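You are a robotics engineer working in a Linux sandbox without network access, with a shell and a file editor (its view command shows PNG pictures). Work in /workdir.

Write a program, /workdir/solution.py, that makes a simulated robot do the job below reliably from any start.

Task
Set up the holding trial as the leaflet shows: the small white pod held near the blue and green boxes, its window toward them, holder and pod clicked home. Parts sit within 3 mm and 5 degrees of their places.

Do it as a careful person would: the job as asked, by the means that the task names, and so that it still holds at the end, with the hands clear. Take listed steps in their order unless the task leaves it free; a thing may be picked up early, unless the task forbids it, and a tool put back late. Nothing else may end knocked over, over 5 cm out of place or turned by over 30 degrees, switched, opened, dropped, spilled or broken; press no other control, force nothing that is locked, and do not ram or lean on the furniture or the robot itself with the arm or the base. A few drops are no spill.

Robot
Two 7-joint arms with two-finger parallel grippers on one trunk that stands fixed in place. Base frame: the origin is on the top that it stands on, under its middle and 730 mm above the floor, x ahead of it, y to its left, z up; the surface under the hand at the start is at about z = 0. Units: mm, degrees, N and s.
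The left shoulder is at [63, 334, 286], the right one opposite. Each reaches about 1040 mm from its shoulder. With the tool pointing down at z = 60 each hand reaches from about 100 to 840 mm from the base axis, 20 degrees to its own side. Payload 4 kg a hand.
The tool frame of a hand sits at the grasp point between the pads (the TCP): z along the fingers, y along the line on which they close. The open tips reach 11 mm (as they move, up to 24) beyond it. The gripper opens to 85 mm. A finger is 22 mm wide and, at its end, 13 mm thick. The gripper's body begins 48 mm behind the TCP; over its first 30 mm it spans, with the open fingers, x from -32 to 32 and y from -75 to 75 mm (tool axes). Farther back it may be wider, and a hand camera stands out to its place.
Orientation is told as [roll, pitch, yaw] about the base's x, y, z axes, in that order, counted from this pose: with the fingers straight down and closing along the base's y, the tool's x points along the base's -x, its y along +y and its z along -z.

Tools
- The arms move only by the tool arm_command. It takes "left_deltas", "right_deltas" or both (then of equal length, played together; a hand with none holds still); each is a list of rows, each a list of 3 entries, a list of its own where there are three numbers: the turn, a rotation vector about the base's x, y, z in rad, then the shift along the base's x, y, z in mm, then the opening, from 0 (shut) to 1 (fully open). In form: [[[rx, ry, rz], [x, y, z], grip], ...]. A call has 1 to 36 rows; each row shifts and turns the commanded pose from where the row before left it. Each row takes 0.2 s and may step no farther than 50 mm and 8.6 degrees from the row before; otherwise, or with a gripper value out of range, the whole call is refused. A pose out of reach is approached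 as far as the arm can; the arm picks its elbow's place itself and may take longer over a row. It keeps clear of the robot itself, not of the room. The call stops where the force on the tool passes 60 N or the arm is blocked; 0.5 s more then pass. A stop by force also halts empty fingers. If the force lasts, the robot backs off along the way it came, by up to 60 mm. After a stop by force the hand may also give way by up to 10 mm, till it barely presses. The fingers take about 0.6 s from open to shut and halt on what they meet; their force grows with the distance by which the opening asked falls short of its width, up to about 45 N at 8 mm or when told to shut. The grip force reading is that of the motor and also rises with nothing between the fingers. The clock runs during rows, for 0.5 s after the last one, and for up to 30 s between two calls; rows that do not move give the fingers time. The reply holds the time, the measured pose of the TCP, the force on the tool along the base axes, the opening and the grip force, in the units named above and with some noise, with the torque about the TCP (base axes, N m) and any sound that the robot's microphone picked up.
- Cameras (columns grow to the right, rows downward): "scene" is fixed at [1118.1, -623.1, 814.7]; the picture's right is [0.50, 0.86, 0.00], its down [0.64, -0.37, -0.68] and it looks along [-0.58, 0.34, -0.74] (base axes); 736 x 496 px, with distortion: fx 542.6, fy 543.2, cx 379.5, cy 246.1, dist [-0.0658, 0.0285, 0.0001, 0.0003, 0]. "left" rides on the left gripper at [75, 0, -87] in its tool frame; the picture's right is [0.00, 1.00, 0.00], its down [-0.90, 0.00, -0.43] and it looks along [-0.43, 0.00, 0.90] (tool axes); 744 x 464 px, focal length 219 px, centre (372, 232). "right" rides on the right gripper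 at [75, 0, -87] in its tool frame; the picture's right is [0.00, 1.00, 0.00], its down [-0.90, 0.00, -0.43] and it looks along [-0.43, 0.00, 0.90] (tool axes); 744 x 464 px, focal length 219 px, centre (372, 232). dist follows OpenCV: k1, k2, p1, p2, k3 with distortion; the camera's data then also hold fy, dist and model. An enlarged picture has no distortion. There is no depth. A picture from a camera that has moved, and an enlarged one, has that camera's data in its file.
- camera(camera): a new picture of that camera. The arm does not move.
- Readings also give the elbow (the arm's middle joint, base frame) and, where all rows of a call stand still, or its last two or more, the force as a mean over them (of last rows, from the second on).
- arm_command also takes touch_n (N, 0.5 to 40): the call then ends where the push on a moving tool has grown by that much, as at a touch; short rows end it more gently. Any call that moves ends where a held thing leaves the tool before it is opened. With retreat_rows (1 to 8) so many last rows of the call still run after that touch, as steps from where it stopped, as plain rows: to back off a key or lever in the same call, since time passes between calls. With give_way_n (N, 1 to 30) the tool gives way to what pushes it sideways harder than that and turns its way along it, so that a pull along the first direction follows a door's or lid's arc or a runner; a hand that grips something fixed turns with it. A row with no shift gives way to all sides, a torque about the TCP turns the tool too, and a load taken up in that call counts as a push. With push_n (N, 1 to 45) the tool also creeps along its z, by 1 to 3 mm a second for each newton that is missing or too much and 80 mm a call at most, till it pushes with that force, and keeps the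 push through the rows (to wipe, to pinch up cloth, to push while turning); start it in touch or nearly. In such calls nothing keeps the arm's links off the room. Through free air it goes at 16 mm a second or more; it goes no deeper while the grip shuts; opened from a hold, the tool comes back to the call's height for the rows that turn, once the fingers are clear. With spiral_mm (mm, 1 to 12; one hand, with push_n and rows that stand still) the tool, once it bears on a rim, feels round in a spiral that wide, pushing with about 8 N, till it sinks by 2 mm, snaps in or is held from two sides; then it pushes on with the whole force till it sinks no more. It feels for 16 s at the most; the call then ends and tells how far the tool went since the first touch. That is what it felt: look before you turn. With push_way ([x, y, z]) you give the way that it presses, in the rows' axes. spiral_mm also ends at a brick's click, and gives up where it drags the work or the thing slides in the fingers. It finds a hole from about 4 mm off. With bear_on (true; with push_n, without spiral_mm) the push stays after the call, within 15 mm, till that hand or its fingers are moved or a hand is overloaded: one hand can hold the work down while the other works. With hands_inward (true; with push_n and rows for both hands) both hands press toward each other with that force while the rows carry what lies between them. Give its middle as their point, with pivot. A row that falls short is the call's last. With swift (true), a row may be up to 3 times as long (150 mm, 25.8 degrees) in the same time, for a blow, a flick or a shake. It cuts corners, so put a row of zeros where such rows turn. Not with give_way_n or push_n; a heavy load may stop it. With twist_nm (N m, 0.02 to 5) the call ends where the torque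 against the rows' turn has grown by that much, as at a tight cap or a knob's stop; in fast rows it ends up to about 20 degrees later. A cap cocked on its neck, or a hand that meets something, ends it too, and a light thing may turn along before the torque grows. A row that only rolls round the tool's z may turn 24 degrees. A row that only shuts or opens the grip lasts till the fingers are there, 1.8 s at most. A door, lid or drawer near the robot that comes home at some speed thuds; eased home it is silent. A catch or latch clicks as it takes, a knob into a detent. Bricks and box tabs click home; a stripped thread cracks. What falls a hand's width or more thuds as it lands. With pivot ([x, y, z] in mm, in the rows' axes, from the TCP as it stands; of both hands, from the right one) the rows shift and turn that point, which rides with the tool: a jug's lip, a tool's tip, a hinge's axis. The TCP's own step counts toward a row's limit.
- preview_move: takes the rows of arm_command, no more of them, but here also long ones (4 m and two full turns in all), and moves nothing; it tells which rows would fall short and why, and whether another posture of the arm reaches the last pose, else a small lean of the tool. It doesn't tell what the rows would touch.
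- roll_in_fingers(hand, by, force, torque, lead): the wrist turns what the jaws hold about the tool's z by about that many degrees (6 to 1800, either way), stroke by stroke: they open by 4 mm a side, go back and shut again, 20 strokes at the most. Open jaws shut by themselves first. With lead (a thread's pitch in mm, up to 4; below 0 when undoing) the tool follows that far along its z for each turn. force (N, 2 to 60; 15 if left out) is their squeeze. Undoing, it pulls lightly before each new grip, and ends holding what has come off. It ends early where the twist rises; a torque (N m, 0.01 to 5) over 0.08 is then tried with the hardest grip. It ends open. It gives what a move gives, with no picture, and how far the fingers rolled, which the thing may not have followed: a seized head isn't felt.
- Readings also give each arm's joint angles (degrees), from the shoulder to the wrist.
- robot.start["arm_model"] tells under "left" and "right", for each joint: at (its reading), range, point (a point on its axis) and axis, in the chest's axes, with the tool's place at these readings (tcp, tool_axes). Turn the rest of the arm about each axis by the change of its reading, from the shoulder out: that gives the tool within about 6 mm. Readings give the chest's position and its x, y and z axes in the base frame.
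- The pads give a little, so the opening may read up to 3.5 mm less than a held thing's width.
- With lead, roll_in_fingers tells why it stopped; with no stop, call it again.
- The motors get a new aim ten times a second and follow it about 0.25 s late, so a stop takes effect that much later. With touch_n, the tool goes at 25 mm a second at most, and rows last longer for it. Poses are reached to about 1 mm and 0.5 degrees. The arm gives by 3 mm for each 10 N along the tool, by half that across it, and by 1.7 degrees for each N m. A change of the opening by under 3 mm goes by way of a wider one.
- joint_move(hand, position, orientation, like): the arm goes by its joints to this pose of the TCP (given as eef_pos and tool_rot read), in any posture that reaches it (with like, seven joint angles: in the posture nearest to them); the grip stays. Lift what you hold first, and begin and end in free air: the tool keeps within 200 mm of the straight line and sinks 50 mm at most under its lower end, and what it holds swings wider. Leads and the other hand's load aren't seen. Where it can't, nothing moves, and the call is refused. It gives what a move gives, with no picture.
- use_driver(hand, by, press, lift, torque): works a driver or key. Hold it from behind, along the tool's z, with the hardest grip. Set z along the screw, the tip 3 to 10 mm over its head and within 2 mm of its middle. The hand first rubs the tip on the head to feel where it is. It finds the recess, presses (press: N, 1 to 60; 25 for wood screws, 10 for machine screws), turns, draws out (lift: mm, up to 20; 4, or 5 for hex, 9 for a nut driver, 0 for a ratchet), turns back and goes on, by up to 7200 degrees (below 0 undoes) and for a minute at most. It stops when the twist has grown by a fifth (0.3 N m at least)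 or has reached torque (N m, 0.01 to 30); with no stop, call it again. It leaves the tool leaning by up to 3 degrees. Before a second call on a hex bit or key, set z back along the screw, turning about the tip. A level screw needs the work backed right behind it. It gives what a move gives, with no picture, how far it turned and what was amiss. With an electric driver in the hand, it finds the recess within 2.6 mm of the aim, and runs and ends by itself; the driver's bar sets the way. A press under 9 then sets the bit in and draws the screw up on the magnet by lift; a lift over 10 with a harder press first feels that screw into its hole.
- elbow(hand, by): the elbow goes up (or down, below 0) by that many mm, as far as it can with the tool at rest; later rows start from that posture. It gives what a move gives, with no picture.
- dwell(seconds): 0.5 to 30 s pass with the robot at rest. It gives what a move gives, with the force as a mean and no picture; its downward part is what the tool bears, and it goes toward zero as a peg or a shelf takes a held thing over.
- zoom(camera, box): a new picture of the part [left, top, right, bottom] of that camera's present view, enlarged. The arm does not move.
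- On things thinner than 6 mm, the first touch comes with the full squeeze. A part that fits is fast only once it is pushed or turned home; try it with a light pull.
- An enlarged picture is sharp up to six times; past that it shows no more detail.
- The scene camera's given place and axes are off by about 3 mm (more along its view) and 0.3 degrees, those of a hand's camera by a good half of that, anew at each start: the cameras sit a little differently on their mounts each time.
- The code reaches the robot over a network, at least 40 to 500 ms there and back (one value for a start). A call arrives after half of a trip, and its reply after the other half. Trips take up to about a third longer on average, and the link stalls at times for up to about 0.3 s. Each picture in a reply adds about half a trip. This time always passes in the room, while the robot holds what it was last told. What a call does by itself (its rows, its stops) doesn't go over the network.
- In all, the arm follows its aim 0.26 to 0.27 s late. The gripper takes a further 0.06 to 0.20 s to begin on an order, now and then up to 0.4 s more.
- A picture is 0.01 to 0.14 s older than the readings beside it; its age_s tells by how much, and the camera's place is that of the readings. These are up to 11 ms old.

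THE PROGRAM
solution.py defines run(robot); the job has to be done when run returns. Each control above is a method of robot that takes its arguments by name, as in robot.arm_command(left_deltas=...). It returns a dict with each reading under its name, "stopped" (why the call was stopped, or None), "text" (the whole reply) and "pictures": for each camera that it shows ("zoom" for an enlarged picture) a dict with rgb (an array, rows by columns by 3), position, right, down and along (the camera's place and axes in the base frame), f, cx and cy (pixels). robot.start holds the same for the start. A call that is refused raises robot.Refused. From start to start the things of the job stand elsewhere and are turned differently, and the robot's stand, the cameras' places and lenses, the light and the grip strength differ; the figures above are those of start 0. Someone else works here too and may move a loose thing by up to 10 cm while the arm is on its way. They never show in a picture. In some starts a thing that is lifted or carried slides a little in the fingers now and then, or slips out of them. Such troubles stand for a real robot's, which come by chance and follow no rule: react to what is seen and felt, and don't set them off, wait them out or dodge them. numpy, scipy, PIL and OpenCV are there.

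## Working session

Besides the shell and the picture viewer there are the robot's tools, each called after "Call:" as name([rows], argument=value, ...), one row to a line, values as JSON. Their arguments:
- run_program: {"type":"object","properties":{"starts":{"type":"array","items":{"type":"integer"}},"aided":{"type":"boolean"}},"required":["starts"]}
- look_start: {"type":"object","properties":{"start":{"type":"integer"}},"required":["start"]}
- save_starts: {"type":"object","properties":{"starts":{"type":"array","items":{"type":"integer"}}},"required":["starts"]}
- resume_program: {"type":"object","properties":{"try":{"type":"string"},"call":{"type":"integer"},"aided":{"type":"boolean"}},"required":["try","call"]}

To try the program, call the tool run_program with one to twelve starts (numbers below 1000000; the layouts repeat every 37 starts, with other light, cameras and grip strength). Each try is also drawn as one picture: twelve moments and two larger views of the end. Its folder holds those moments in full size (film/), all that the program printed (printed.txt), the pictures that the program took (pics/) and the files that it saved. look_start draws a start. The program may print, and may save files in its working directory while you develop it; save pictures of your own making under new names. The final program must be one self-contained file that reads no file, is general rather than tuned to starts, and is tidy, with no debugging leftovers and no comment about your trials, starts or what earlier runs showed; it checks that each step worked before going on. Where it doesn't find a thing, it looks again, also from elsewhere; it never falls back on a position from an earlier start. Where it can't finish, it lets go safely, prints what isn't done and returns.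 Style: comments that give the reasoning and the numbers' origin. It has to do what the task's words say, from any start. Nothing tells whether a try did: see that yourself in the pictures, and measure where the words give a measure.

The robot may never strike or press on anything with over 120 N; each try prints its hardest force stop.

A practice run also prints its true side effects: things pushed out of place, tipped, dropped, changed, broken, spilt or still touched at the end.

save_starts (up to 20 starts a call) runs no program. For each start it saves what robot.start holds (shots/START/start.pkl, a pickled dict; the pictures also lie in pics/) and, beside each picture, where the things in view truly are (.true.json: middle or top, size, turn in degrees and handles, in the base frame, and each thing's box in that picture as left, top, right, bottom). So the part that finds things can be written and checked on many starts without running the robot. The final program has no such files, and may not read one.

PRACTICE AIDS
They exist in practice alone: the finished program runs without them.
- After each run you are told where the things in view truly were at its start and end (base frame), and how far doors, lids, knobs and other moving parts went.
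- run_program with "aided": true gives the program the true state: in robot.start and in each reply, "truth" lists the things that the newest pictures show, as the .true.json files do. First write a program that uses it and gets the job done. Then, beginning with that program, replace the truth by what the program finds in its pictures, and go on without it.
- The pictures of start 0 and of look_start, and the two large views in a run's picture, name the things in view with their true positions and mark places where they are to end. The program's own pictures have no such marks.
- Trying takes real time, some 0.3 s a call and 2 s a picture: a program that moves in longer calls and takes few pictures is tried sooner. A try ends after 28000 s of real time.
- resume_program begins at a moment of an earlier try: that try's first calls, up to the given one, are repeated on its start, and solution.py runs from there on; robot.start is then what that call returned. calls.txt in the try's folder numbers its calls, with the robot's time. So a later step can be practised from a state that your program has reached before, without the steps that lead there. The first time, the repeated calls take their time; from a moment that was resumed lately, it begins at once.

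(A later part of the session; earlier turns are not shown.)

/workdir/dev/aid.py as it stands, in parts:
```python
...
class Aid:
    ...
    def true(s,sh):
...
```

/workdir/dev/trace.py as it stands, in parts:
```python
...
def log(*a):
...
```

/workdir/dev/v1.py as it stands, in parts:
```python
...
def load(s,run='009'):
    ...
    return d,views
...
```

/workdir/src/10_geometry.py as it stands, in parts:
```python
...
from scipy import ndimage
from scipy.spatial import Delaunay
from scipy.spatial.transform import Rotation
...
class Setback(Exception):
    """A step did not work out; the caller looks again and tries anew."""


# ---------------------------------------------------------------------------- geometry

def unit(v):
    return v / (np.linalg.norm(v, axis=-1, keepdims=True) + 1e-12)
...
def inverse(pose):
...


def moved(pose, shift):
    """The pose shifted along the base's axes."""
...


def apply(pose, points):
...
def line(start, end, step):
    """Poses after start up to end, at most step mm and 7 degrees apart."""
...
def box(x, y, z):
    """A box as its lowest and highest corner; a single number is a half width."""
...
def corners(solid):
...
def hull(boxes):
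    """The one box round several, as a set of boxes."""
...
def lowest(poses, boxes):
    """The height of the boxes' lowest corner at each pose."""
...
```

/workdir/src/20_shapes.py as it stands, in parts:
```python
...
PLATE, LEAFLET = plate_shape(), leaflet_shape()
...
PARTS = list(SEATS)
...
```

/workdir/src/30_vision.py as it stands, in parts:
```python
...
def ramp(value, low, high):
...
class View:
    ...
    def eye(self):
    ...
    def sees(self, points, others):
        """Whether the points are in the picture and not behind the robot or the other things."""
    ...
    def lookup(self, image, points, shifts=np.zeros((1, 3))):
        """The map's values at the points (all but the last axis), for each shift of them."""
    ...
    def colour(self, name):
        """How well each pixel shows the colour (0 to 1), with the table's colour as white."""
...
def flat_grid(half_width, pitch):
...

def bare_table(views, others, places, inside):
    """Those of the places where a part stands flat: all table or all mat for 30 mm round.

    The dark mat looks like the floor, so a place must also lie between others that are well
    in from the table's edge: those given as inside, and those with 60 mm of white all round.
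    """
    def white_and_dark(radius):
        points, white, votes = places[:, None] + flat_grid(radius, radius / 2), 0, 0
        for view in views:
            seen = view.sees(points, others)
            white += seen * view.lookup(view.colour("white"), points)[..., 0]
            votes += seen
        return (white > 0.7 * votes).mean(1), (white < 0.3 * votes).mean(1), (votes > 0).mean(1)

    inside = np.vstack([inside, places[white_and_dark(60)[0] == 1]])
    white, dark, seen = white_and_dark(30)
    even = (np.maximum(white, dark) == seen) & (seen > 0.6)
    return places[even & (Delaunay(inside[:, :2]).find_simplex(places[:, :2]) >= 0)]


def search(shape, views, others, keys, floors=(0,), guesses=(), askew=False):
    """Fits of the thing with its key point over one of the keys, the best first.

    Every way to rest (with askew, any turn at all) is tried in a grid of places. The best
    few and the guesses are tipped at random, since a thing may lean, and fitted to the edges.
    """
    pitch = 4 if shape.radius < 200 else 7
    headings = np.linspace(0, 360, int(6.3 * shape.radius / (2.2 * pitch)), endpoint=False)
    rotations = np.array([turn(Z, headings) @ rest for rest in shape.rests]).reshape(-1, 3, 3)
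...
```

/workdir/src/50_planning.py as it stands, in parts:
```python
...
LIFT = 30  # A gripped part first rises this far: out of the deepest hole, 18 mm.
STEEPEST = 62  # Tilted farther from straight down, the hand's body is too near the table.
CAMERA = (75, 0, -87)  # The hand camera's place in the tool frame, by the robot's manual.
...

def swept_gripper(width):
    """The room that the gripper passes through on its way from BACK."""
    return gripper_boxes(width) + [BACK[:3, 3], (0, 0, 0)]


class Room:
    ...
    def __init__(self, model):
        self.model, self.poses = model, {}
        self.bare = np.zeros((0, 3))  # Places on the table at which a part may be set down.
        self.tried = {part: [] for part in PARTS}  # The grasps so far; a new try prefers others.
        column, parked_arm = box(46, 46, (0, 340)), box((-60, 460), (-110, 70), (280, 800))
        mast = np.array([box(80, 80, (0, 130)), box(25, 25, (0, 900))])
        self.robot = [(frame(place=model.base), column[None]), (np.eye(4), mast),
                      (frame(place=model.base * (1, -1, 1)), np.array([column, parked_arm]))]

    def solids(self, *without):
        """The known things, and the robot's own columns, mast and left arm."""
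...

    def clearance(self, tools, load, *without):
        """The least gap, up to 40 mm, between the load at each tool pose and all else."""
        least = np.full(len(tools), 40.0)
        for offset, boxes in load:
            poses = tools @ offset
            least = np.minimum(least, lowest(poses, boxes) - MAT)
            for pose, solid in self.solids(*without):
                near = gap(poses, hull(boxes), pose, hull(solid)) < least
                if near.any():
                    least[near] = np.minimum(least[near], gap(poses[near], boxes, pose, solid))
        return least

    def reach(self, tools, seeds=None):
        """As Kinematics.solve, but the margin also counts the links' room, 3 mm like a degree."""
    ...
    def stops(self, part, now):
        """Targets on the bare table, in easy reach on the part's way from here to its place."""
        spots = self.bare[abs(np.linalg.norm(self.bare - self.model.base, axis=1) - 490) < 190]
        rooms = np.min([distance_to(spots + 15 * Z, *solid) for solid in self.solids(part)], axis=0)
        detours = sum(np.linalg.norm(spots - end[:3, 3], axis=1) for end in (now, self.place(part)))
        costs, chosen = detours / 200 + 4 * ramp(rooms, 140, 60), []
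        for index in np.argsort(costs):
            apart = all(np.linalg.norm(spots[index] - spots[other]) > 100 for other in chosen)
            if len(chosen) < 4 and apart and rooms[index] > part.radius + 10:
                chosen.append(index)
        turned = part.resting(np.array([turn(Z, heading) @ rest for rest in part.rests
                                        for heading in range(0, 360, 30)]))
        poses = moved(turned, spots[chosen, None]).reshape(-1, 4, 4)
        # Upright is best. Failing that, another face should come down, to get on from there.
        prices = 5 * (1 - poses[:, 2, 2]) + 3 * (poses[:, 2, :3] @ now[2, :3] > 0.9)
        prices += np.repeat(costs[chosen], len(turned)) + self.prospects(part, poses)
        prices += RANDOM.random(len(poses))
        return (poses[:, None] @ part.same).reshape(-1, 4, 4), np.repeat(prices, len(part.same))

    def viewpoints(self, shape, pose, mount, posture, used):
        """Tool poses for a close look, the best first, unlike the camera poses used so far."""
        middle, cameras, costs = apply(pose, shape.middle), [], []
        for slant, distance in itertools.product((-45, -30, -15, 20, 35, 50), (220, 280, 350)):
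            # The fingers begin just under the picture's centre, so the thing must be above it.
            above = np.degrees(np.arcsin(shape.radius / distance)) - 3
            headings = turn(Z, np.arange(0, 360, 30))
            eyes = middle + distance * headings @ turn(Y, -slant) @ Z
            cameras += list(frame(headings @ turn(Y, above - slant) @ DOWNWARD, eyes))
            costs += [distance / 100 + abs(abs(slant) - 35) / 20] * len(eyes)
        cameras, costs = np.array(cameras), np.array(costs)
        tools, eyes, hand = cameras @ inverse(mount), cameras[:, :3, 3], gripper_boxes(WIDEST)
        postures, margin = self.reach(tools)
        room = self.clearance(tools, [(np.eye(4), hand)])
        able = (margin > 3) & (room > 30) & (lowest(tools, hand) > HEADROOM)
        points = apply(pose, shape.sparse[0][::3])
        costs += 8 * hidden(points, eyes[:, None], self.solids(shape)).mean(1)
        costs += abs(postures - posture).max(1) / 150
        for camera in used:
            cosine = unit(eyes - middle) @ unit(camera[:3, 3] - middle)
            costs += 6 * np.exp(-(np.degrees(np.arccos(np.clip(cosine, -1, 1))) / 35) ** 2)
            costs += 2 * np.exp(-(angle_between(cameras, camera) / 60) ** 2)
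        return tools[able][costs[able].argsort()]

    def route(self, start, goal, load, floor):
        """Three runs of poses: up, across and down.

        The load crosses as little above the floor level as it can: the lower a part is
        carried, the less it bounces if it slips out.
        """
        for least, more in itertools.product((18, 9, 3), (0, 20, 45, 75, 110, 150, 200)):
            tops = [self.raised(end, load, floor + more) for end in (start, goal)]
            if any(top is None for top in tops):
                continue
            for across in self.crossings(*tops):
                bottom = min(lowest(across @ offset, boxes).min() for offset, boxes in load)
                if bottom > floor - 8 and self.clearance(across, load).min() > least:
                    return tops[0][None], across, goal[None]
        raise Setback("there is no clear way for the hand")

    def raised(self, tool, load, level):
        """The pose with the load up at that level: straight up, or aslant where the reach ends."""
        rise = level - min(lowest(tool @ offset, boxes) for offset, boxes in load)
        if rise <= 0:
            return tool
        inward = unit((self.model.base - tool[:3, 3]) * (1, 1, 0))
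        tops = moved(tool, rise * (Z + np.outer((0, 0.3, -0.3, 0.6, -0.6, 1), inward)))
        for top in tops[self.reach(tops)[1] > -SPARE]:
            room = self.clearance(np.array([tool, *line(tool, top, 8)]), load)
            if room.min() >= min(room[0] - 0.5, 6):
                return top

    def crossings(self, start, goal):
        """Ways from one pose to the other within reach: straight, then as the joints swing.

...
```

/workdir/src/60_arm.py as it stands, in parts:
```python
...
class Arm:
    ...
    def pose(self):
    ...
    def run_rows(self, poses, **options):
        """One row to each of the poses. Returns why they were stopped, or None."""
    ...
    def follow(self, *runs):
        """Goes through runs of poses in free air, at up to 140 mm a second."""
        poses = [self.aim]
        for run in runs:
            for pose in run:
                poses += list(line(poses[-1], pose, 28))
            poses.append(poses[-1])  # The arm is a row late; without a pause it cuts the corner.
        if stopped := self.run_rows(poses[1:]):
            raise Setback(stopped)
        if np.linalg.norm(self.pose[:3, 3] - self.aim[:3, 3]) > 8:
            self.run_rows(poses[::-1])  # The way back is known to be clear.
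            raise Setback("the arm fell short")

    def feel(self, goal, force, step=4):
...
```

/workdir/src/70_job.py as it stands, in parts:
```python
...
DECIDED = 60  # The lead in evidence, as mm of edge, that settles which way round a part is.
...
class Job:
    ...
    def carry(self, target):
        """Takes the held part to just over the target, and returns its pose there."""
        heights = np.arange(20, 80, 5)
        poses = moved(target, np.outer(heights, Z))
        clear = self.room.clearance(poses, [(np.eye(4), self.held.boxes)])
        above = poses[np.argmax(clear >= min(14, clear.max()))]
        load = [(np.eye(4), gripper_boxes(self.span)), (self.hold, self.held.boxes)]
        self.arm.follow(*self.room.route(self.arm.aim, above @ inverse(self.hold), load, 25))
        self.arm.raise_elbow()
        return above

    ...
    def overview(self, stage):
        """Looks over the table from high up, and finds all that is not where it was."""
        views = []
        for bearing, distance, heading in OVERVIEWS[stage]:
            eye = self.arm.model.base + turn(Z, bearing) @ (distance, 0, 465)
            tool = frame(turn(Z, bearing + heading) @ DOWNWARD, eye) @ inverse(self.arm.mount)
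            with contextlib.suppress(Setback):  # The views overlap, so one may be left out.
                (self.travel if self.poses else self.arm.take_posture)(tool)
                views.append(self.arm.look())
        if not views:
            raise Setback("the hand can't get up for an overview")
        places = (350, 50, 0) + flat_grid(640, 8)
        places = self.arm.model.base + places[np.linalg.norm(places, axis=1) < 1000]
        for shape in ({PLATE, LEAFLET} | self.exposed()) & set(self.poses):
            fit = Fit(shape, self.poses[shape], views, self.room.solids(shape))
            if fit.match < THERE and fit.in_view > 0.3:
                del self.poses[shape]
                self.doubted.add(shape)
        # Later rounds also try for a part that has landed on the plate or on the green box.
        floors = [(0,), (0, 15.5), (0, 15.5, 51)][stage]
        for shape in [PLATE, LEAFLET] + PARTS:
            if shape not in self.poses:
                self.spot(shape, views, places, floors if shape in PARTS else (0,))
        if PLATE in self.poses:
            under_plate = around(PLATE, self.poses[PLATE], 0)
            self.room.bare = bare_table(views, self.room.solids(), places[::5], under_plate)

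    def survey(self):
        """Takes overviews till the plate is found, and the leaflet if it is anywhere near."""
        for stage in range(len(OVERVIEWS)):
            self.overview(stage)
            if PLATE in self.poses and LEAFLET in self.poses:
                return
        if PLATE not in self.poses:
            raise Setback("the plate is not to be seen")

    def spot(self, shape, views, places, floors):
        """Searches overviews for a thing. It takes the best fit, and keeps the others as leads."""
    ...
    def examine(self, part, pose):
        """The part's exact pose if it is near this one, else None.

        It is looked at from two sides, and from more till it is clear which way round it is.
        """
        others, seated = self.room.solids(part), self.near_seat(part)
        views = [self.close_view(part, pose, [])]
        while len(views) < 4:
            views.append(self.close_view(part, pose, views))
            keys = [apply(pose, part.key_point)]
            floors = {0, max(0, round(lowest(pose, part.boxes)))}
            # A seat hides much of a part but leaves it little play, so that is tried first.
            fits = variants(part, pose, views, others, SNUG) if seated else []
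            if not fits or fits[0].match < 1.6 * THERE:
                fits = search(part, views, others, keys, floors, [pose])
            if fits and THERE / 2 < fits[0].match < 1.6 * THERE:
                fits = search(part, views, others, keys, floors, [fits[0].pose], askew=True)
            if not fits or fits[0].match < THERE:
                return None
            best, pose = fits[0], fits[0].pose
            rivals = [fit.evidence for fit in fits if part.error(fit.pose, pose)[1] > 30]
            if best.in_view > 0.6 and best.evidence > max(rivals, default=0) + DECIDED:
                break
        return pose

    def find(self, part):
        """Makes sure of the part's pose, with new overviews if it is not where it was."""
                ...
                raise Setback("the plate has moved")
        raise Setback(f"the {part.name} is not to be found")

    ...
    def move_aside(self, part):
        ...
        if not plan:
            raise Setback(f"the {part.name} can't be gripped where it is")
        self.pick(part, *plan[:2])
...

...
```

View /workdir/runs/025_start84/film.png

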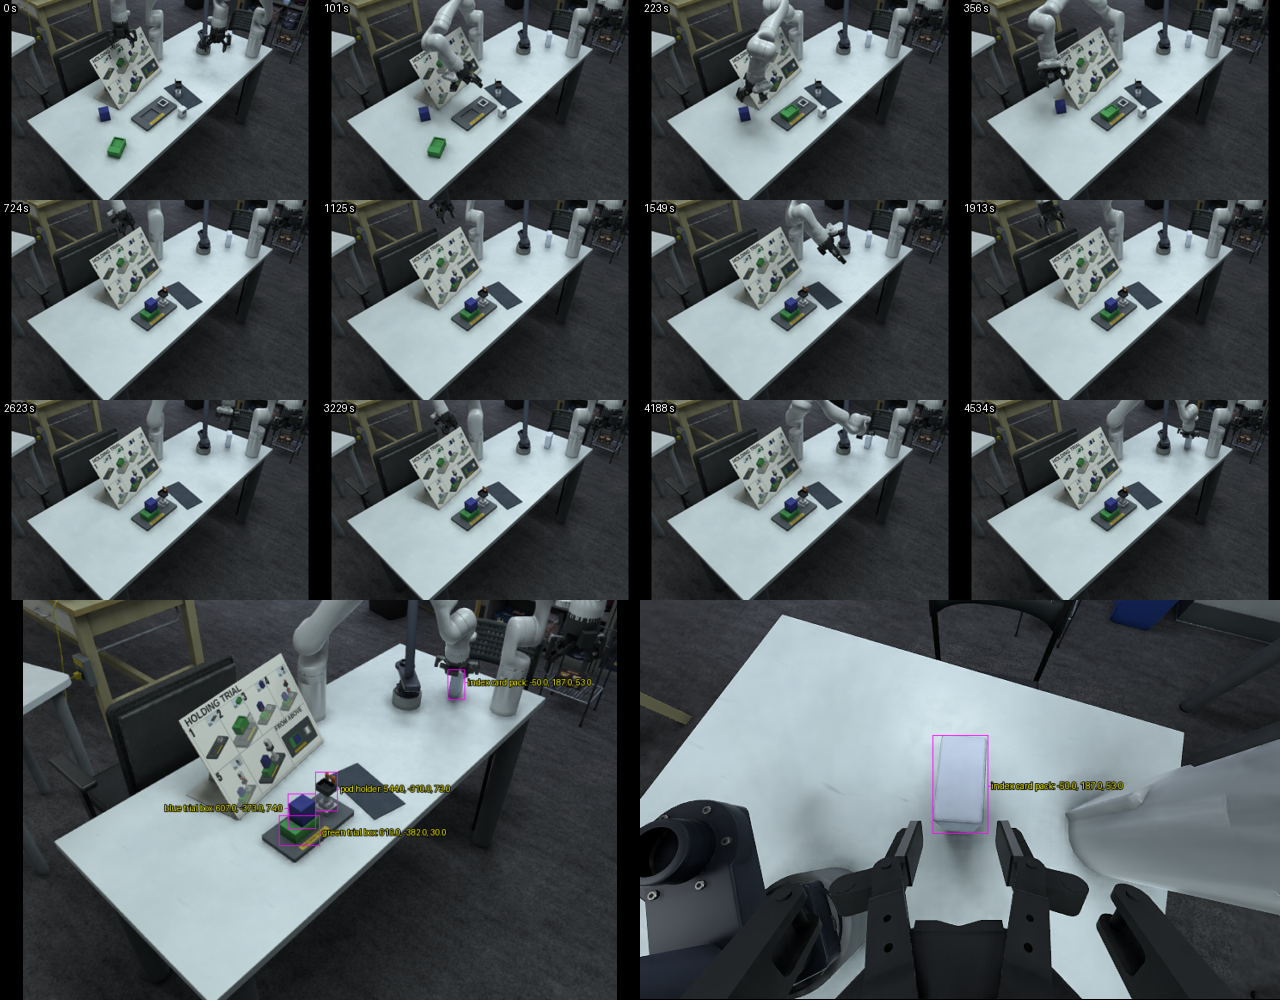

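```bash
cd /workdir; cat dev/b1.py; python3 - <<'P'
import json,glob,pickle,numpy as np
rows=[]
for s in range(37):
    fs=glob.glob(f'shots/{s}/pics/*.true.json')+glob.glob(f'shots/{s}/*.true.json')
    if not fs: print(s,'none'); continue
    st=pickle.load(open(f'shots/{s}/start.pkl','rb'))
    ch=np.array(st['chest position']); m=st['arm_model']['right']; base=ch+np.array(st['chest axes']).T@np.array(m['point'][0])
    th={}
    for f in fs:
        d=json.load(open(f))
        for t in (d if isinstance(d,list) else d.get('things',d.get('truth',[]))): th[t['name']]=t
    out=[]
    for n,t in th.items():
        c=np.array(t.get('centre',t.get('middle',[0,0,0]))); out.append(f"{n.split()[0][:5]}{n.split()[-1][:3]}({c[0]:.0f},{c[1]:.0f}) r{np.linalg.norm(c[:2]-base[:2]):.0f}")
    print(s,np.round(base[:2]),' '.join(sorted(out)))
P
```

```text
# map of the bare places, from the overview pictures of a run: RUN firstview [stateview]
exec(open('/workdir/dev/views.py').read().split("if __name__")[0])
def state(run,first,at):
    D=load(run); V=D['views']; room=Room(Kinematics(D['start']))
    views=[mkview(d) for d in V[first:first+4]]
    room.poses.update({BY[k]:p for k,p in V[first+4]['poses'].items()})
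    places = (350, 50, 0) + flat_grid(640, 8); places = room.model.base + places[np.linalg.norm(places, axis=1) < 1000]
    room.bare=bare_table(views,room.solids(),places[::5],around(PLATE,room.poses[PLATE],0))
    room.poses.clear(); room.poses.update({BY[k]:p for k,p in V[at]['poses'].items()})
    return room,views
def topmap(room,views):
    g=np.stack(np.meshgrid(np.arange(1000,-100,-2.),np.arange(400,-900,-2.),indexing='ij'),-1); P=np.concatenate([g,g[...,:1]*0],-1).reshape(-1,3)
    acc=np.zeros((len(P),3)); n=np.zeros(len(P))
    for v in views:
        s=v.sees(P,[]); px=np.clip(v.project(P),0,v.size-1).astype(int); acc+=s[:,None]*v.rgb[px[:,1],px[:,0]]; n+=s
    im=(acc/np.maximum(n,1)[:,None]).reshape(g.shape[0],g.shape[1],3).astype(np.uint8).copy()
    f=lambda p:(int((400-p[1])/2),int((1000-p[0])/2))
    for p in room.bare: cv2.circle(im,f(p),1,(255,0,0),-1)
    for r in (300,680): cv2.circle(im,f(room.model.base),r//2,(0,160,255),1)
    return im
if __name__=='__main__':
    ims=[]
    for a in sys.argv[1:]:
        run,first=a.split(':'); ims.append(topmap(*state(run,int(first),int(first)+4)))
    while len(ims)%2: ims.append(ims[0]*0)
    Image.fromarray(np.vstack([np.hstack(ims[k:k+2]) for k in range(0,len(ims),2)])).save('/workdir/v.png')
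0 [  60. -330.] bluebox(534,-555) r525 greenbox(679,-628) r687 leafllea(345,-588) r384 partsmat(400,-221) r357 podhol(298,-176) r284 smallpod(516,-119) r503 trialpla(590,-357) r531
1 [  60. -330.] bluebox(610,-588) r607 greenbox(754,-468) r708 leafllea(365,-561) r383 partsmat(458,-151) r436 podhol(333,-202) r301 smallpod(522,-124) r506 trialpla(590,-357) r531
2 [  60. -330.] bluebox(604,-674) r644 greenbox(842,-545) r811 leafllea(342,-562) r365 partsmat(445,-233) r397 podhol(443,-444) r400 smallpod(631,-222) r581 trialpla(626,-393) r570
3 [  60. -330.] bluebox(633,-598) r633 greenbox(716,-490) r675 leafllea(338,-558) r359 partsmat(381,-189) r351 podhol(392,-352) r333 smallpod(465,-226) r418 trialpla(590,-357) r531
4 [  60. -330.] bluebox(563,-480) r525 greenbox(795,-460) r746 leafllea(313,-556) r339 partsmat(362,-212) r324 podhol(324,-211) r290 smallpod(638,-239) r585 trialpla(590,-357) r531
5 [  60. -330.] bluebox(607,-647) r632 greenbox(768,-532) r737 leafllea(291,-516) r297 partsmat(354,-210) r318 podhol(315,-197) r288 smallpod(337,-96) r363 trialpla(590,-357) r531
6 [  60. -330.] bluebox(457,-412) r405 greenbox(758,-346) r698 leafllea(285,-534) r304 partsmat(336,-192) r309 podhol(310,-293) r253 smallpod(320,-174) r303 trialpla(520,-286) r462
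7 [  60. -330.] bluebox(591,-684) r638 greenbox(760,-511) r723 leafllea(316,-547) r336 partsmat(366,-219) r325 podhol(342,-291) r285 smallpod(536,-159) r506 trialpla(590,-357) r531
8 [  60. -330.] bluebox(682,-555) r661 greenbox(725,-384) r667 leafllea(398,-565) r412 partsmat(298,-152) r297 podhol(397,-166) r375 smallpod(389,-44) r436 trialpla(520,-286) r462
9 [  60. -330.] bluebox(202,-537) r251 greenbox(323,-515) r322 partsmat(200,-80) r287 podhol(85,-191) r141 smallpod(350,-171) r331 trialpla(215,-320) r155
10 [  60. -330.] bluebox(610,-612) r618 greenbox(816,-534) r783 leafllea(330,-500) r319 partsmat(453,-194) r416 podhol(462,-223) r416 smallpod(619,-216) r571 trialpla(590,-357) r531
11 [  60. -330.] bluebox(665,-560) r647 greenbox(784,-648) r791 leafllea(378,-553) r388 partsmat(462,-148) r441 podhol(398,-313) r338 smallpod(503,-71) r513
12 [  60. -330.] bluebox(577,-462) r534 greenbox(696,-397) r640 leafllea(388,-527) r383 partsmat(339,-127) r345 podhol(225,-261) r179 smallpod(480,-106) r476 trialpla(520,-286) r462
13 [  60. -330.] bluebox(623,-600) r624 greenbox(782,-539) r752 leafllea(362,-587) r397 partsmat(266,-170) r261 podhol(272,-333) r212 smallpod(268,-174) r260 trialpla(520,-286) r462
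14 [  60. -330.] bluebox(558,-506) r528 greenbox(686,-430) r634 leafllea(296,-530) r309 partsmat(339,-127) r345 podhol(186,-262) r143 smallpod(587,-145) r559 trialpla(520,-286) r462
15 [  60. -330.] bluebox(724,-536) r695 greenbox(770,-400) r714 leafllea(414,-503) r394 partsmat(363,-124) r366 podhol(275,-283) r220 smallpod(367,-59) r410 trialpla(520,-286) r462
16 [  60. -330.] bluebox(772,-488) r729 greenbox(748,-382) r690 leafllea(395,-536) r393 partsmat(374,-76) r404 podhol(377,-120) r380 smallpod(578,-185) r538 trialpla(520,-286) r462
17 [  60. -330.] bluebox(602,-574) r594 greenbox(759,-527) r726 leafllea(314,-514) r314 partsmat(436,-140) r421 podhol(425,-193) r390 smallpod(542,-174) r507 trialpla(590,-357) r531
18 [  60. -330.] bluebox(617,-554) r601 greenbox(744,-519) r710 leafllea(331,-527) r335 partsmat(375,-180) r349 podhol(409,-307) r350 smallpod(631,-231) r580 trialpla(590,-357) r531
19 [  60. -330.] bluebox(587,-490) r551 greenbox(719,-369) r660 leafllea(327,-525) r330 partsmat(362,-143) r355 podhol(212,-151) r235 smallpod(284,-109) r315 trialpla(520,-286) r462
20 [  60. -330.] bluebox(698,-535) r670 greenbox(782,-423) r728 leafllea(332,-542) r345 partsmat(338,-86) r370 podhol(208,-295) r152 smallpod(371,-101) r386 trialpla(520,-286) r462
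21 [  60. -330.] bluebox(502,-422) r451 greenbox(737,-486) r695 leafllea(325,-554) r347 partsmat(363,-201) r329 podhol(439,-371) r381 smallpod(338,-133) r341 trialpla(555,-322) r495
22 [  60. -330.] bluebox(644,-451) r596 greenbox(724,-332) r664 leafllea(298,-538) r316 partsmat(398,-117) r400 podhol(195,-242) r161 smallpod(358,-148) r349 trialpla(520,-286) r462
23 [  60. -330.] bluebox(819,-553) r791 greenbox(730,-456) r682 leafllea(456,-537) r447 partsmat(309,-176) r293 podhol(303,-198) r277 smallpod(504,-112) r495 trialpla(555,-322) r495
24 none
25 [  60. -330.] bluebox(777,-626) r776 greenbox(689,-501) r652 leafllea(401,-603) r437 partsmat(393,-147) r380 podhol(389,-351) r330 smallpod(406,-179) r377 trialpla(555,-322) r495
26 [  60. -330.] bluebox(559,-498) r527 greenbox(705,-369) r646 leafllea(324,-517) r324 partsmat(275,-21) r377 podhol(182,-181) r193 smallpod(281,-17) r383 trialpla(449,-216) r406
27 [  60. -330.] bluebox(607,-486) r569 greenbox(806,-382) r748 leafllea(308,-550) r332 partsmat(326,-178) r307 podhol(235,-232) r201 smallpod(380,-11) r452 trialpla(520,-286) r462
28 [  60. -330.] bluebox(697,-626) r702 greenbox(866,-494) r822 leafllea(360,-568) r383 partsmat(523,-231) r473 podhol(496,-367) r437 smallpod(519,-193) r479 trialpla(661,-428) r609
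29 [  60. -330.] bluebox(685,-519) r653 greenbox(767,-441) r716 leafllea(410,-538) r407 partsmat(431,-206) r391 podhol(351,-187) r324 smallpod(569,-158) r537 trialpla(590,-357) r531
30 [  60. -330.] bluebox(652,-545) r630 greenbox(784,-489) r741 leafllea(363,-543) r371 partsmat(413,-210) r373 podhol(461,-399) r407 smallpod(472,-278) r415 trialpla(590,-357) r531
31 [  60. -330.] bluebox(703,-614) r703 greenbox(794,-452) r744 leafllea(339,-521) r338 partsmat(386,-152) r371 podhol(421,-281) r364 smallpod(484,-126) r470 trialpla(590,-357) r531
32 [  60. -330.] bluebox(440,-437) r395 greenbox(677,-512) r643 leafllea(326,-545) r342 partsmat(283,-181) r268 podhol(192,-240) r160 smallpod(284,14) r411 trialpla(520,-286) r462
33 [  60. -330.] bluebox(792,-542) r762 greenbox(710,-387) r652 leafllea(357,-539) r363 partsmat(342,-83) r375 podhol(383,-217) r342 smallpod(411,-106) r416 trialpla(520,-286) r462
34 [  60. -330.] bluebox(552,-480) r515 greenbox(711,-360) r652 leafllea(308,-508) r306 partsmat(319,-156) r312 podhol(358,-337) r298 smallpod(246,-111) r287 trialpla(520,-286) r462
35 [  60. -330.] bluebox(712,-501) r674 greenbox(628,-221) r579 leafllea(441,-602) r468 partsmat(457,-183) r424 podhol(447,-271) r392 smallpod(414,-78) r435 trialpla(590,-357) r531
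36 [  60. -330.] bluebox(650,-566) r636 greenbox(847,-468) r799 leafllea(334,-591) r379 partsmat(431,-184) r399 podhol(389,-399) r336 smallpod(500,-149) r476 trialpla(590,-357) r531
```

```bash
cd /workdir; grep -E "search pod|STEP pod|SETBACK|transfer|confirm pod" runs/025_start84/log.txt | sed -n 40,140p | sed -E 's/T\(1052, 92, -716\) y-145 t90//; s/ q \[\[.*//' | cut -c1-150
```

```text
1002.5 c434   search pod v[71, 72] m0.36 e128 iv1.1 (522.6,-244.1,35.4) y-58.6 t162.7  rival m0.34 e112 {'askew': True} 5s
1033.3 c442   search pod nothing 1 keys 
1081.5 c467   search pod v[74, 75, 76, 77] m0.50 e124 iv0.4 (165.6,-366.7,24.2) y141.6 t95.8  rival m0.33 e114  14s
1132.7 c481   search pod v[78, 79] m0.21 e-20 iv1.4 (143.2,-379.8,17.3) y144.0 t89.0  rival m0.17 e-77  4s
1132.7 c481   search pod v[78, 79] m0.19 e-55 iv1.4 (142.8,-380.7,29.4) y145.9 t92.8  rival m0.10 e-96 {'askew': True} 5s
1156.5 c492   search pod v[80, 81] m0.19 e-37 iv0.9 (82.5,-484.9,34.5) y136.6 t159.8  rival m0.15 e-101  3s
1156.5 c492   search pod v[80, 81] m0.25 e14 iv0.9 (82.1,-487.6,32.4) y-153.1 t162.0  rival m0.22 e-13 {'askew': True} 5s
1180.2 c500 !! SETBACK in travel : the arm fell short
1186.8 c505   search pod nothing 1 keys 
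1250.1 c534   search pod v[84, 85, 86, 87, 88] m0.54 e334 iv1.3 (-53.3,197.2,26.4) y-130.0 t15.5  rival m0.53 e329  16s
1306.6 c548   search pod v[89, 90] m0.68 e411 iv1.1 (-24.0,176.9,73.4) y56.8 t178.8  rival m0.56 e369  3s
1325.3 c555   search pod v[89, 90, 91] m0.60 e419 iv1.3 (-23.5,176.6,74.5) y57.1 t179.8  rival m0.49 e370  5s
1335.6 c560   search pod v[89, 90, 91, 92] m0.55 e437 iv1.6 (-23.5,176.5,74.2) y57.3 t179.1  rival m0.45 e394  7s
1335.6 c560   transfer: none 1 0s
1335.6 c560   transfer w28 tilt 39->50 tip [ 0.  2. 10.] to (393.8,-23.8,19.0) y-120.0 t90.0
1354.0 c566 !! SETBACK in confirm : the pod is not where it should be
1454.5 c615 STEP pod
1481.9 c627   search pod v[102, 103] m0.57 e240 iv0.8 (-30.9,180.2,68.0) y55.4 t169.6  rival m0.44 e231  4s
1500.9 c634   search pod v[102, 103, 104] m0.46 e337 iv1.6 (-34.5,183.0,67.1) y55.5 t92.6  rival m0.49 e325  5s
1510.9 c639   search pod v[102, 103, 104, 105] m0.55 e530 iv1.9 (-22.4,175.5,76.3) y57.0 t178.2  rival m0.49 e488  6s
1510.9 c639   transfer: none 1 0s
1510.9 c639   transfer w28 tilt 42->50 tip [ 0. -3. 16.] to (401.8,-111.8,19.0) y60.0 t90.0
1539.3 c647 !! SETBACK in confirm : the pod is not where it should be
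1639.9 c696 STEP pod
1667.5 c708   search pod v[115, 116] m0.56 e238 iv0.8 (-28.9,178.8,70.3) y55.3 t176.3  rival m0.45 e218  5s
1687.6 c715   search pod v[115, 116, 117] m0.44 e321 iv1.7 (-32.8,182.2,69.1) y55.6 t100.7  rival m0.48 e310  5s
1697.8 c720   search pod v[115, 116, 117, 118] m0.53 e513 iv1.9 (-26.0,178.0,70.2) y55.8 t174.2  rival m0.49 e438  7s
1697.8 c720   transfer: none 1 0s
1697.8 c720   transfer w28 tilt 36->60 tip [-0.  3.  4.] to (393.8,-23.8,19.0) y-120.0 t90.0
1717.1 c725   confirm pod v119 m0.39 iv0.44 moved [2.2 1.7] (-27.8,176.8,70.4) y54.5 t174.4 
1724.0 c728 !! SETBACK in check_grip : the pod is not squarely between the fingers
1828.2 c780 STEP pod
1845.9 c791   search pod v[128, 129] m0.67 e399 iv1.1 (-30.0,179.4,70.6) y54.4 t171.5  rival m0.56 e366  4s
1866.1 c798   search pod v[128, 129, 130] m0.58 e484 iv1.6 (-30.5,179.7,69.0) y54.3 t174.0  rival m0.48 e422  5s
1866.1 c798   transfer: none 1 0s
1866.1 c798   transfer w28 tilt 46->40 tip [  0. -14.  11.] to (385.8,-15.8,30.0) y30.0 t180.0
1894.4 c806 !! SETBACK in confirm : the pod is not where it should be
1994.0 c854 STEP pod
2021.2 c866   search pod v[140, 141] m0.50 e209 iv0.8 (-29.4,179.2,60.9) y54.9 t177.8  rival m0.41 e204  5s
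2041.2 c873   search pod v[140, 141, 142] m0.53 e378 iv1.4 (-24.9,176.8,72.0) y55.9 t177.3  rival m0.43 e330  8s
2054.1 c878   search pod v[140, 141, 142, 143] m0.56 e546 iv1.9 (-21.8,175.3,75.7) y56.7 t177.9  rival m0.45 e441  9s
2054.1 c878   transfer: none 1 0s
2054.1 c878   transfer w28 tilt 48->40 tip [ 0. -5.  4.] to (401.8,-111.8,19.0) y60.0 t90.0
2086.1 c886 !! SETBACK in confirm : the pod is not where it should be
2187.2 c935 STEP pod
2214.6 c947   search pod v[153, 154] m0.54 e219 iv0.8 (-27.0,178.0,71.5) y55.3 t173.6  rival m0.43 e198  5s
2234.6 c954   search pod v[153, 154, 155] m0.53 e353 iv1.3 (-28.3,179.2,67.9) y55.0 t171.7  rival m0.44 e323  6s
2245.4 c959   search pod v[153, 154, 155, 156] m0.59 e555 iv1.8 (-21.0,175.0,77.7) y56.4 t178.4  rival m0.49 e514  8s
2245.4 c959   transfer: none 1 0s
2245.4 c959   transfer w28 tilt 52->40 tip [ 0. -5.  4.] to (401.8,-111.8,19.0) y60.0 t90.0
2277.2 c967 !! SETBACK in confirm : the pod is not where it should be
2379.7 c1016 STEP pod
2403.5 c1028   search pod v[166, 167] m0.57 e248 iv0.8 (-27.7,178.1,71.9) y55.5 t174.5  rival m0.44 e237  4s
2422.3 c1035   search pod v[166, 167, 168] m0.54 e378 iv1.4 (-22.8,175.5,75.5) y56.9 t179.4  rival m0.44 e330  5s
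2432.1 c1040   search pod v[166, 167, 168, 169] m0.58 e580 iv2.0 (-22.3,175.5,73.4) y56.8 t178.7  rival m0.47 e489  7s
2432.1 c1040   transfer: none 1 0s
2432.1 c1040   transfer w28 tilt 41->50 tip [-0.  2. 10.] to (393.8,-23.8,19.0) y-120.0 t90.0
2452.4 c1047   confirm pod v170 m0.39 iv0.44 moved [1.2 0.8] (-23.2,174.7,73.6) y56.0 t178.6 
2459.2 c1050 !! SETBACK in check_grip : the pod is not squarely between the fingers
2564.4 c1102 STEP pod
2590.7 c1114   search pod v[179, 180] m0.67 e399 iv1.1 (-28.9,178.7,71.4) y54.9 t171.8  rival m0.55 e363  4s
2611.6 c1121   search pod v[179, 180, 181] m0.57 e473 iv1.6 (-28.9,178.8,69.1) y54.9 t177.4  rival m0.47 e410  5s
2611.6 c1121   transfer: none 1 0s
2611.6 c1121   transfer w28 tilt 43->50 tip [ 0.  2. 10.] to (385.8,-15.8,19.0) y-120.0 t90.0
2638.8 c1129 !! SETBACK in confirm : the pod is not where it should be
2739.5 c1178 STEP pod
2766.8 c1190   search pod v[191, 192] m0.52 e202 iv0.8 (-28.3,178.7,71.8) y55.2 t169.7  rival m0.42 e178  5s
2787.2 c1197   search pod v[191, 192, 193] m0.53 e352 iv1.3 (-26.1,177.8,73.1) y55.8 t172.4  rival m0.44 e319  8s
2800.1 c1202   search pod v[191, 192, 193, 194] m0.58 e536 iv1.8 (-22.9,176.2,75.5) y56.4 t176.6  rival m0.47 e474  7s
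2800.1 c1202   transfer: none 1 0s
2800.1 c1202   transfer w28 tilt 43->50 tip [-0.  2. 10.] to (401.8,-111.8,19.0) y-120.0 t90.0
2822.9 c1209   confirm pod v195 m0.36 iv0.44 moved [1.5 1.4] (-24.1,175.3,75.4) y55.2 t176.6 
2829.9 c1212 !! SETBACK in check_grip : the pod is not squarely between the fingers
2935.3 c1263 STEP pod
2961.7 c1275   search pod v[204, 205] m0.67 e399 iv1.1 (-29.4,179.0,71.6) y54.8 t171.5  rival m0.56 e366  4s
2982.1 c1282   search pod v[204, 205, 206] m0.47 e366 iv1.7 (-46.7,188.5,43.2) y-24.2 t165.9  rival m0.51 e356  5s
3003.5 c1289   search pod v[204, 205, 206, 207] m0.46 e450 iv2.2 (-55.1,192.3,31.9) y-24.4 t156.8  rival m0.51 e449  7s
3003.5 c1289   transfer: none 1 0s
3003.5 c1289   transfer w38 tilt 47->20 tip [0. 0. 5.] to (329.8,0.2,14.0) y180.0 t90.0
3022.2 c1295   confirm pod v208 m0.26 iv0.46 moved [0.3 0.5] (-55.4,192.3,31.9) y-24.7 t157.1 
3032.2 c1301 !! SETBACK in carry : there is no clear way for the hand
3042.0 c1303 !! SETBACK in carry : stopped in row 7 (right hand): the held thing left the tool; the commanded pose is now the measured one
3103.6 c1332   search pod v[210, 211, 212, 213] m0.32 e107 iv1.2 (77.0,-471.2,15.7) y45.3 t90.2  rival m0.34 e106  16s
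3165.1 c1355 STEP pod
3189.1 c1368   search pod v[218, 219] m0.14 e-86 iv0.9 (94.8,-474.8,38.8) y137.2 t156.4  rival m0.13 e-124  3s
3189.1 c1368   search pod v[218, 219] m0.22 e-3 iv0.6 (58.9,-449.8,52.8) y-136.1 t149.9  rival m0.21 e-27 {'askew': True} 5s
3212.9 c1376 !! SETBACK in travel : the arm fell short
3219.3 c1381   search pod nothing 1 keys 
3225.7 c1383 !! SETBACK in travel : stopped in row 5 (right hand): the force on the tool passed its limit at 62 N (the readings are from after the sto
3235.9 c1390 !! SETBACK in travel : stopped in row 10 (right hand): the force on the tool passed its limit at 61 N (the readings are from after the st
3238.6 c1392 !! SETBACK in travel : stopped in row 4 (right hand): the force on the tool passed its limit at 70 N (the readings are from after the sto
3253.4 c1399   search pod v[222, 223] m0.35 e101 iv0.9 (119.7,-404.9,32.9) y143.9 t101.3  rival m0.34 e90  3s
3253.4 c1399   search pod v[222, 223] m0.26 e28 iv0.6 (123.6,-397.0,29.7) y141.2 t123.8  rival m0.13 e-36 {'askew': True} 5s
3269.4 c1405   search pod nothing 1 keys 
3318.2 c1430   search pod v[225, 226, 227, 228] m0.43 e151 iv0.7 (40.7,-410.8,16.9) y33.1 t76.7  rival m0.33 e119  15s
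3366.4 c1444   search pod v[229, 230] m0.19 e9 iv1.1 (23.5,-431.0,34.0) y92.9 t120.8  rival m0.17 e-33  3s
3366.4 c1444   search pod v[229, 230] m0.23 e25 iv1.1 (11.5,-437.3,44.6) y73.6 t110.9  rival m0.17 e5 {'askew': True} 5s
3384.4 c1451 !! SETBACK in travel : stopped in row 8 (right hand): the force on the tool passed its limit at 80 N (the readings are from after the sto
3387.2 c1453 !! SETBACK in travel : stopped in row 5 (right hand): the force on the tool passed its limit at 70 N (the readings are from after the sto
3389.9 c1455 !! SETBACK in travel : stopped in row 4 (right hand): the force on the tool passed its limit at 81 N (the readings are from after the sto
3393.0 c1457 !! SETBACK in travel : stopped in row 6 (right hand): the force on the tool passed its limit at 70 N (the readings are from after the sto
```

```bash
cd /workdir; cat > dev/drops.py <<'P'
# how far dropped parts went, against the height of the drop
import re,glob,sys,numpy as np
for f in sorted(glob.glob('/workdir/runs/0*/log.txt')):
    L=open(f).read().split('\n'); part=None
    for i,l in enumerate(L):
        m=re.search(r'STEP (\w+)',l)
        if m: part=m[1]
        m=re.search(r'left the tool; the comm\w* \[([-\d.]+), ([-\d.]+), ([-\d.]+)\]',l)
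        if m:
            p=np.array([float(x) for x in m.groups()]); land=None
            for k in L[i+1:i+40]:
                mm=re.search(r'search %s.* T\((-?\d+), (-?\d+), (-?\d+)\) y\S+ t(\d+)'%part[:5],k)
                if mm: land=np.array([float(x) for x in mm.groups()]); break
            print(f.split('/')[3],part,p.round(),land,None if land is None else round(np.linalg.norm(land[:2]-p[:2])),re.search(r'heard (.*?) stopped',l)[1])
P
python3 dev/drops.py | sort -k2,2
```

```text
023_start68 blue [ 607. -370.  136.] [ 630. -392.   82.    0.] 32 None
023_start68 blue [ 652. -491.  123.] [ 683. -470.   34.   78.] 37 None
025_start102 blue [ 695. -612.  126.] [ 709. -674.   31.    0.] 63 None
025_start79 blue [ 607. -533.  124.] [ 693. -566.   25.   90.] 92 None
023_start42 green [ 746. -585.   71.] [ 747. -586.   21.    0.] 2 None
023_start59 green [ 654. -323.   83.] [ 697. -328.   21.    0.] 43 None
025_start102 green [ 708. -470.   98.] [ 687. -454.   30.    0.] 26 None
025_start109 green [ 620. -237.   76.] [ 630. -235.   21.    0.] 11 None
025_start109 green [ 626. -254.  110.] [ 620. -239.   21.    0.] 17 None
025_start91 green [ 618. -384.   76.] [ 617. -407.   37.    0.] 23 None
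020_start14 holder [ 474. -242.  140.] [ 473. -240.   82.    1.] 3 pop
023_start59 holder [202. -92.  72.] [ 191. -127.   21.   84.] 37 None
023_start59 holder [233. -83. 116.] [ 200. -127.   21.   84.] 55 None
023_start59 holder [367. -12. 164.] [310. -53.  17.  88.] 70 None
025_start105 holder [350.  15. 196.] [429.  48.  17.  88.] 86 None
025_start105 holder [405.  -3.  99.] [402. -12.  19.  85.] 10 None
021_start32 pod [280.  49.  65.] [280.  49.  19.  90.] 0 None
021_start32 pod [346. -60. 227.] [377.   6.  19.  90.] 73 thud
022_start19 pod [ 348. -148.  229.] [ 384. -168.   18.   90.] 42 thud
023_start42 pod [444. -60. 208.] [331.   6.  19.  90.] 131 thud
023_start42 pod [444. -95.  95.] [511. -36.  19.  90.] 89 None
025_start84 pod [ 606. -242.  227.] [1052.   92. -716.   90.] 557 thud, thud
025_start84 pod [-40. 159. 208.] [1052.   92. -716.   90.] 1095 None
```

```bash
cd /workdir; cp -r src src_025; python3 - <<'P'
import re
def sub(f,a,b,n=1):
    s=open(f).read(); assert s.count(a)==n,(f,a,s.count(a)); open(f,'w').write(s.replace(a,b))
G,V,P,A,J='src/10_geometry.py','src/30_vision.py','src/50_planning.py','src/60_arm.py','src/70_job.py'
sub(G,'from scipy.spatial import Delaunay','from scipy.spatial import ConvexHull')
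sub(G,'''    """A step did not work out; the caller looks again and tries anew."""
''','''    """A step did not work out; the caller looks again and tries anew."""


class DeadEnd(Setback):
    """A setback in which nothing was touched, and which a new try seldom mends."""
''')
s=open(V).read(); a=s.index('def bare_table'); b=s.index('def search(')
s=s[:a]+'''def ground(views, others, places, radius):
    """Round each place, the shares of the table's plane that are white, are dark, and are seen."""
    points, white, votes = places[:, None] + flat_grid(radius, radius / 2), 0, 0
    for view in views:
        seen = view.sees(points, others)
        white += seen * view.lookup(view.colour("white"), points)[..., 0]
        votes += seen
    return (white > 0.7 * votes).mean(1), (white < 0.3 * votes).mean(1), (votes > 0).mean(1)


'''+s[b:]
open(V,'w').write(s)

sub(P,'''def swept_gripper(width):''','''def bottom(tools, load):
    """The height of a load's lowest corner at each tool pose."""
    return np.min([lowest(tools @ offset, boxes) for offset, boxes in load], axis=0)


def swept_gripper(width):''')
sub(P,'''        self.bare = np.zeros((0, 3))  # Places on the table at which a part may be set down.
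''','''        # Places well in from the table's edge; to begin with, those where the robot stands.
        self.inner = np.array([model.base, model.base * (1, -1, 1), (0, 0, 0)])
        self.bare = np.zeros((0, 3))  # Places at which a part stands flat.
''')
sub(P,'''    def clearance(self, tools, load, *without):''','''    def chart(self, views, places):
        """Notes the places with 60 mm of white table all round, and those that are bare.

        Bare is all table or all mat for 30 mm round. The dark mat looks like the floor, so
        such a place counts only if it lies between inner ones.
        """
        inner = places[ground(views, self.solids(), places, 60)[0] == 1]
        self.inner = np.unique(np.vstack([self.inner, inner]), axis=0)
        white, dark, seen = ground(views, self.solids(), places, 30)
        even = (np.maximum(white, dark) == seen) & (seen > 0.6)
        self.bare = places[even & (self.inland(places) >= 0)]

    def inland(self, points):
        """How far within the inner places' outline the points lie. The edge is near -RIM."""
        sides = ConvexHull(self.inner[:, :2]).equations
        return -(points[..., :2] @ sides[:, :2].T + sides[:, 2]).max(-1)

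    def clearance(self, tools, load, *without):''')
sub(P,'''STEEPEST = 62''','''RIM = 90  # A square of 120 mm, slanted, keeps its middle this far from the table's edge.
STEEPEST = 62''')
sub(P,'''        costs, chosen = detours / 200 + 4 * ramp(rooms, 140, 60), []
''','''        # A part that slips out on its way may bounce 130 mm, so the table's edge is shunned.
        costs = detours / 200 + 4 * ramp(rooms, 140, 60) + 4 * ramp(self.inland(spots), 100, 0)
        chosen = []
''')
sub(P,'''        points = apply(pose, shape.sparse[0][::3])
''','''        # Beside the table there may be a chair or other furniture, which only a high hand clears.
        over_table = self.inland(apply(tools, corners(hull(hand)[0]))).min(1) > -RIM - 40
        able &= over_table | (lowest(tools, hand) > 300)
        points = apply(pose, shape.sparse[0][::3])
''')
s=open(P).read(); a=s.index('    def route(self'); b=s.index('        if rise <= 0:')
s=s[:a]+'''    def route(self, start, goal, load, floor):
        """Three runs of poses: up, across as little above the floor level as may be, and down."""
        for least, more in itertools.product((18, 9, 3), range(0, 220, 15)):
            tops = [self.raised(end, load, floor + more) for end in (start, goal)]
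            if any(top is None for top in tops):
                continue
            for across in self.crossings(*tops):
                high_enough = bottom(across, load).min() > floor - 8
                if high_enough and self.clearance(across, load).min() > least:
                    return [tops[0][None], across, goal[None]]
        raise Setback("there is no clear way for the hand")

    def low_route(self, start, goal, load):
        """Runs of poses that keep low over open table, and rise only before what is in the way.

        The lower a part is carried, the less it bounces if it slips out.
        """
        up, across, down = self.route(start, goal, load, LIFT)
        low = moved(across, np.outer(LIFT - bottom(across, load), Z))
        free = (self.clearance(low, load) > 25) & (self.reach(low)[1] > 0)
        if free[:2].all() and not free.all():
            stage = low[free.argmin() - 1]
            with contextlib.suppress(Setback):
                return self.route(start, stage, load, LIFT) + self.route(stage, goal, load, LIFT)
        return [up, across, down]

    def raised(self, tool, load, level):
        """The pose with the load up at that level: straight up, or aslant where the reach ends."""
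        rise = level - bottom(tool, load)
'''+s[b:]
open(P,'w').write(s)

sub(A,'''        if stopped := self.run_rows(poses[1:]):
            raise Setback(stopped)
        if np.linalg.norm(self.pose[:3, 3] - self.aim[:3, 3]) > 8:
            self.run_rows(poses[::-1])  # The way back is known to be clear.
            raise Setback("the arm fell short")
''','''        stopped = self.run_rows(poses[1:])
        if stopped and "left the tool" in stopped:
            raise Setback("the part has slipped out of the fingers")
        if stopped or np.linalg.norm(self.pose[:3, 3] - self.aim[:3, 3]) > 8:
            # The way back is known to be clear.
            got = np.argmin([len(line(pose, self.aim, 4)) for pose in poses])
            self.run_rows([*line(self.aim, poses[got], 28), *poses[got::-1]])
            raise Setback(stopped or "the arm fell short")
''')

sub(J,'''        self.arm.follow(*self.room.route(self.arm.aim, above @ inverse(self.hold), load, 25))
''','''        self.arm.follow(*self.room.low_route(self.arm.aim, above @ inverse(self.hold), load))
''')
s=open(J).read(); a=s.index('        # Later rounds also try'); b=s.index('    def survey(')
s=s[:a]+'''        for shape in (PLATE, LEAFLET):
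            if shape not in self.poses:
                self.spot(shape, views, places, (0,))
        self.room.chart(views, places[::5])
        # Parts are sought on the table and ahead of the mast, where the hand can get at them.
        places = places[(self.room.inland(places) > -RIM - 20) & (places[:, 0] > 0)]
        # Later rounds also try for a part that has landed on the plate or on the green box.
        for part in PARTS:
            if part not in self.poses:
                self.spot(part, views, places, (0, 15.5, 51)[:stage + 1])

'''+s[b:]
open(J,'w').write(s)
sub(J,'''            if best.in_view > 0.6 and best.evidence > max(rivals, default=0) + DECIDED:
                break
        return pose
''','''            if best.in_view > 0.6 and best.evidence > max(rivals + [DECIDED]) + DECIDED:
                break
        # What shows only a few like edges, or would hang in the air, is some other thing.
        rests = self.room.clearance(pose[None], [(np.eye(4), part.boxes)], part)[0] < 12
        return pose if rests and best.evidence > 2 * DECIDED else None
''')
sub(J,'raise Setback(f"the {part.name} is not to be found")','raise DeadEnd(f"the {part.name} is not to be found")')
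sub(J,'raise Setback(f"the {part.name} can\'t be gripped where it is")','raise DeadEnd(f"the {part.name} can\'t be gripped where it is")')
sub(J,'raise Setback("the plate is not to be seen")','raise DeadEnd("the plate is not to be seen")')
P
grep -n "def work" -A32 src/70_job.py; cat dev/views.py | head -30
```

```text
409:    def work(self):
410-        """Goes on till all four parts have been seen home, or too much has gone wrong."""
411-        lost, setbacks = True, 0
412-        for _ in range(MOST_STEPS):
413-            try:
414-                self.free_hand()
415-                if lost or PLATE not in self.poses:
416-                    self.survey()
417-                    lost = False
418-                if PLATE in self.doubted:
419-                    self.calibrate()
420-                if self.undone():
421-                    self.step(self.undone()[0])
422-                elif self.inspected:
423-                    return
424-                else:
425-                    self.doubted |= self.exposed()
426-                    self.inspected = True
427-            except Setback as setback:
428-                print("Setback:", setback)
429-                self.doubted |= self.exposed()
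430-                lost, setbacks = True, setbacks + 1
431-                if setbacks == MOST_SETBACKS:
432-                    return
433-
434-    def withdraw(self):
435-        """Lets go of what may still be held, and lifts the hand well clear."""
436-        with contextlib.suppress(Setback):
437-            self.free_hand()
438-            load = [(np.eye(4), gripper_boxes(self.arm.opening))]
439-            top = self.room.raised(self.arm.aim, load, 300)
440-            if top is not None:
441-                self.arm.follow([top])
exec(open('/workdir/dev/lib.py').read())
BY={s.name:s for s in NAMES.values()}
def load(run):
    return pickle.load(open(glob.glob(f'/workdir/runs/{run}/views.pkl')[0],'rb'))
def mkview(d):
    p=dict(d['pic']); p['rgb']=cv2.imdecode(p['rgb'],1)
    return View(p,d['tool']@d['mount'],d['white'],[(d['tool'],gripper_boxes(d['width'])[:-2])])
def things(d):
    t=[(BY[k],p) for k,p in d['poses'].items()]
    if d['held'] and d['held'] not in d['poses']: t.append((BY[d['held']],d['tool']@d['hold']))
    return t
def draw(d,th=None):
    v=mkview(d); th=things(d) if th is None else th; im=v.rgb.copy()
    for sh,p in th:
        oth=[(q,s.boxes) for s,q in th if s is not sh]
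        s=v.sees_on(sh,p,sh.dense[0],oth)
        for x in v.project(apply(p,sh.dense[0][s])):
            cv2.circle(im,(int(x[0]),int(x[1])),1,(255,0,0),-1)
    return im
if __name__=='__main__':
    D=load(sys.argv[1]); ims=[]
    for i in sys.argv[2:]:
        raw=i.endswith('r'); i=int(i.rstrip('r'))
        im=mkview(D['views'][i]).rgb.copy() if raw else draw(D['views'][i])
        im=cv2.resize(im,(744,464)); cv2.putText(im,str(i),(5,25),0,0.8,(255,0,255),2); ims.append(im)
    while len(ims)%2: ims.append(ims[0]*0)
    Image.fromarray(np.vstack([np.hstack(ims[k:k+2]) for k in range(0,len(ims),2)])).save('/workdir/v.png')
```

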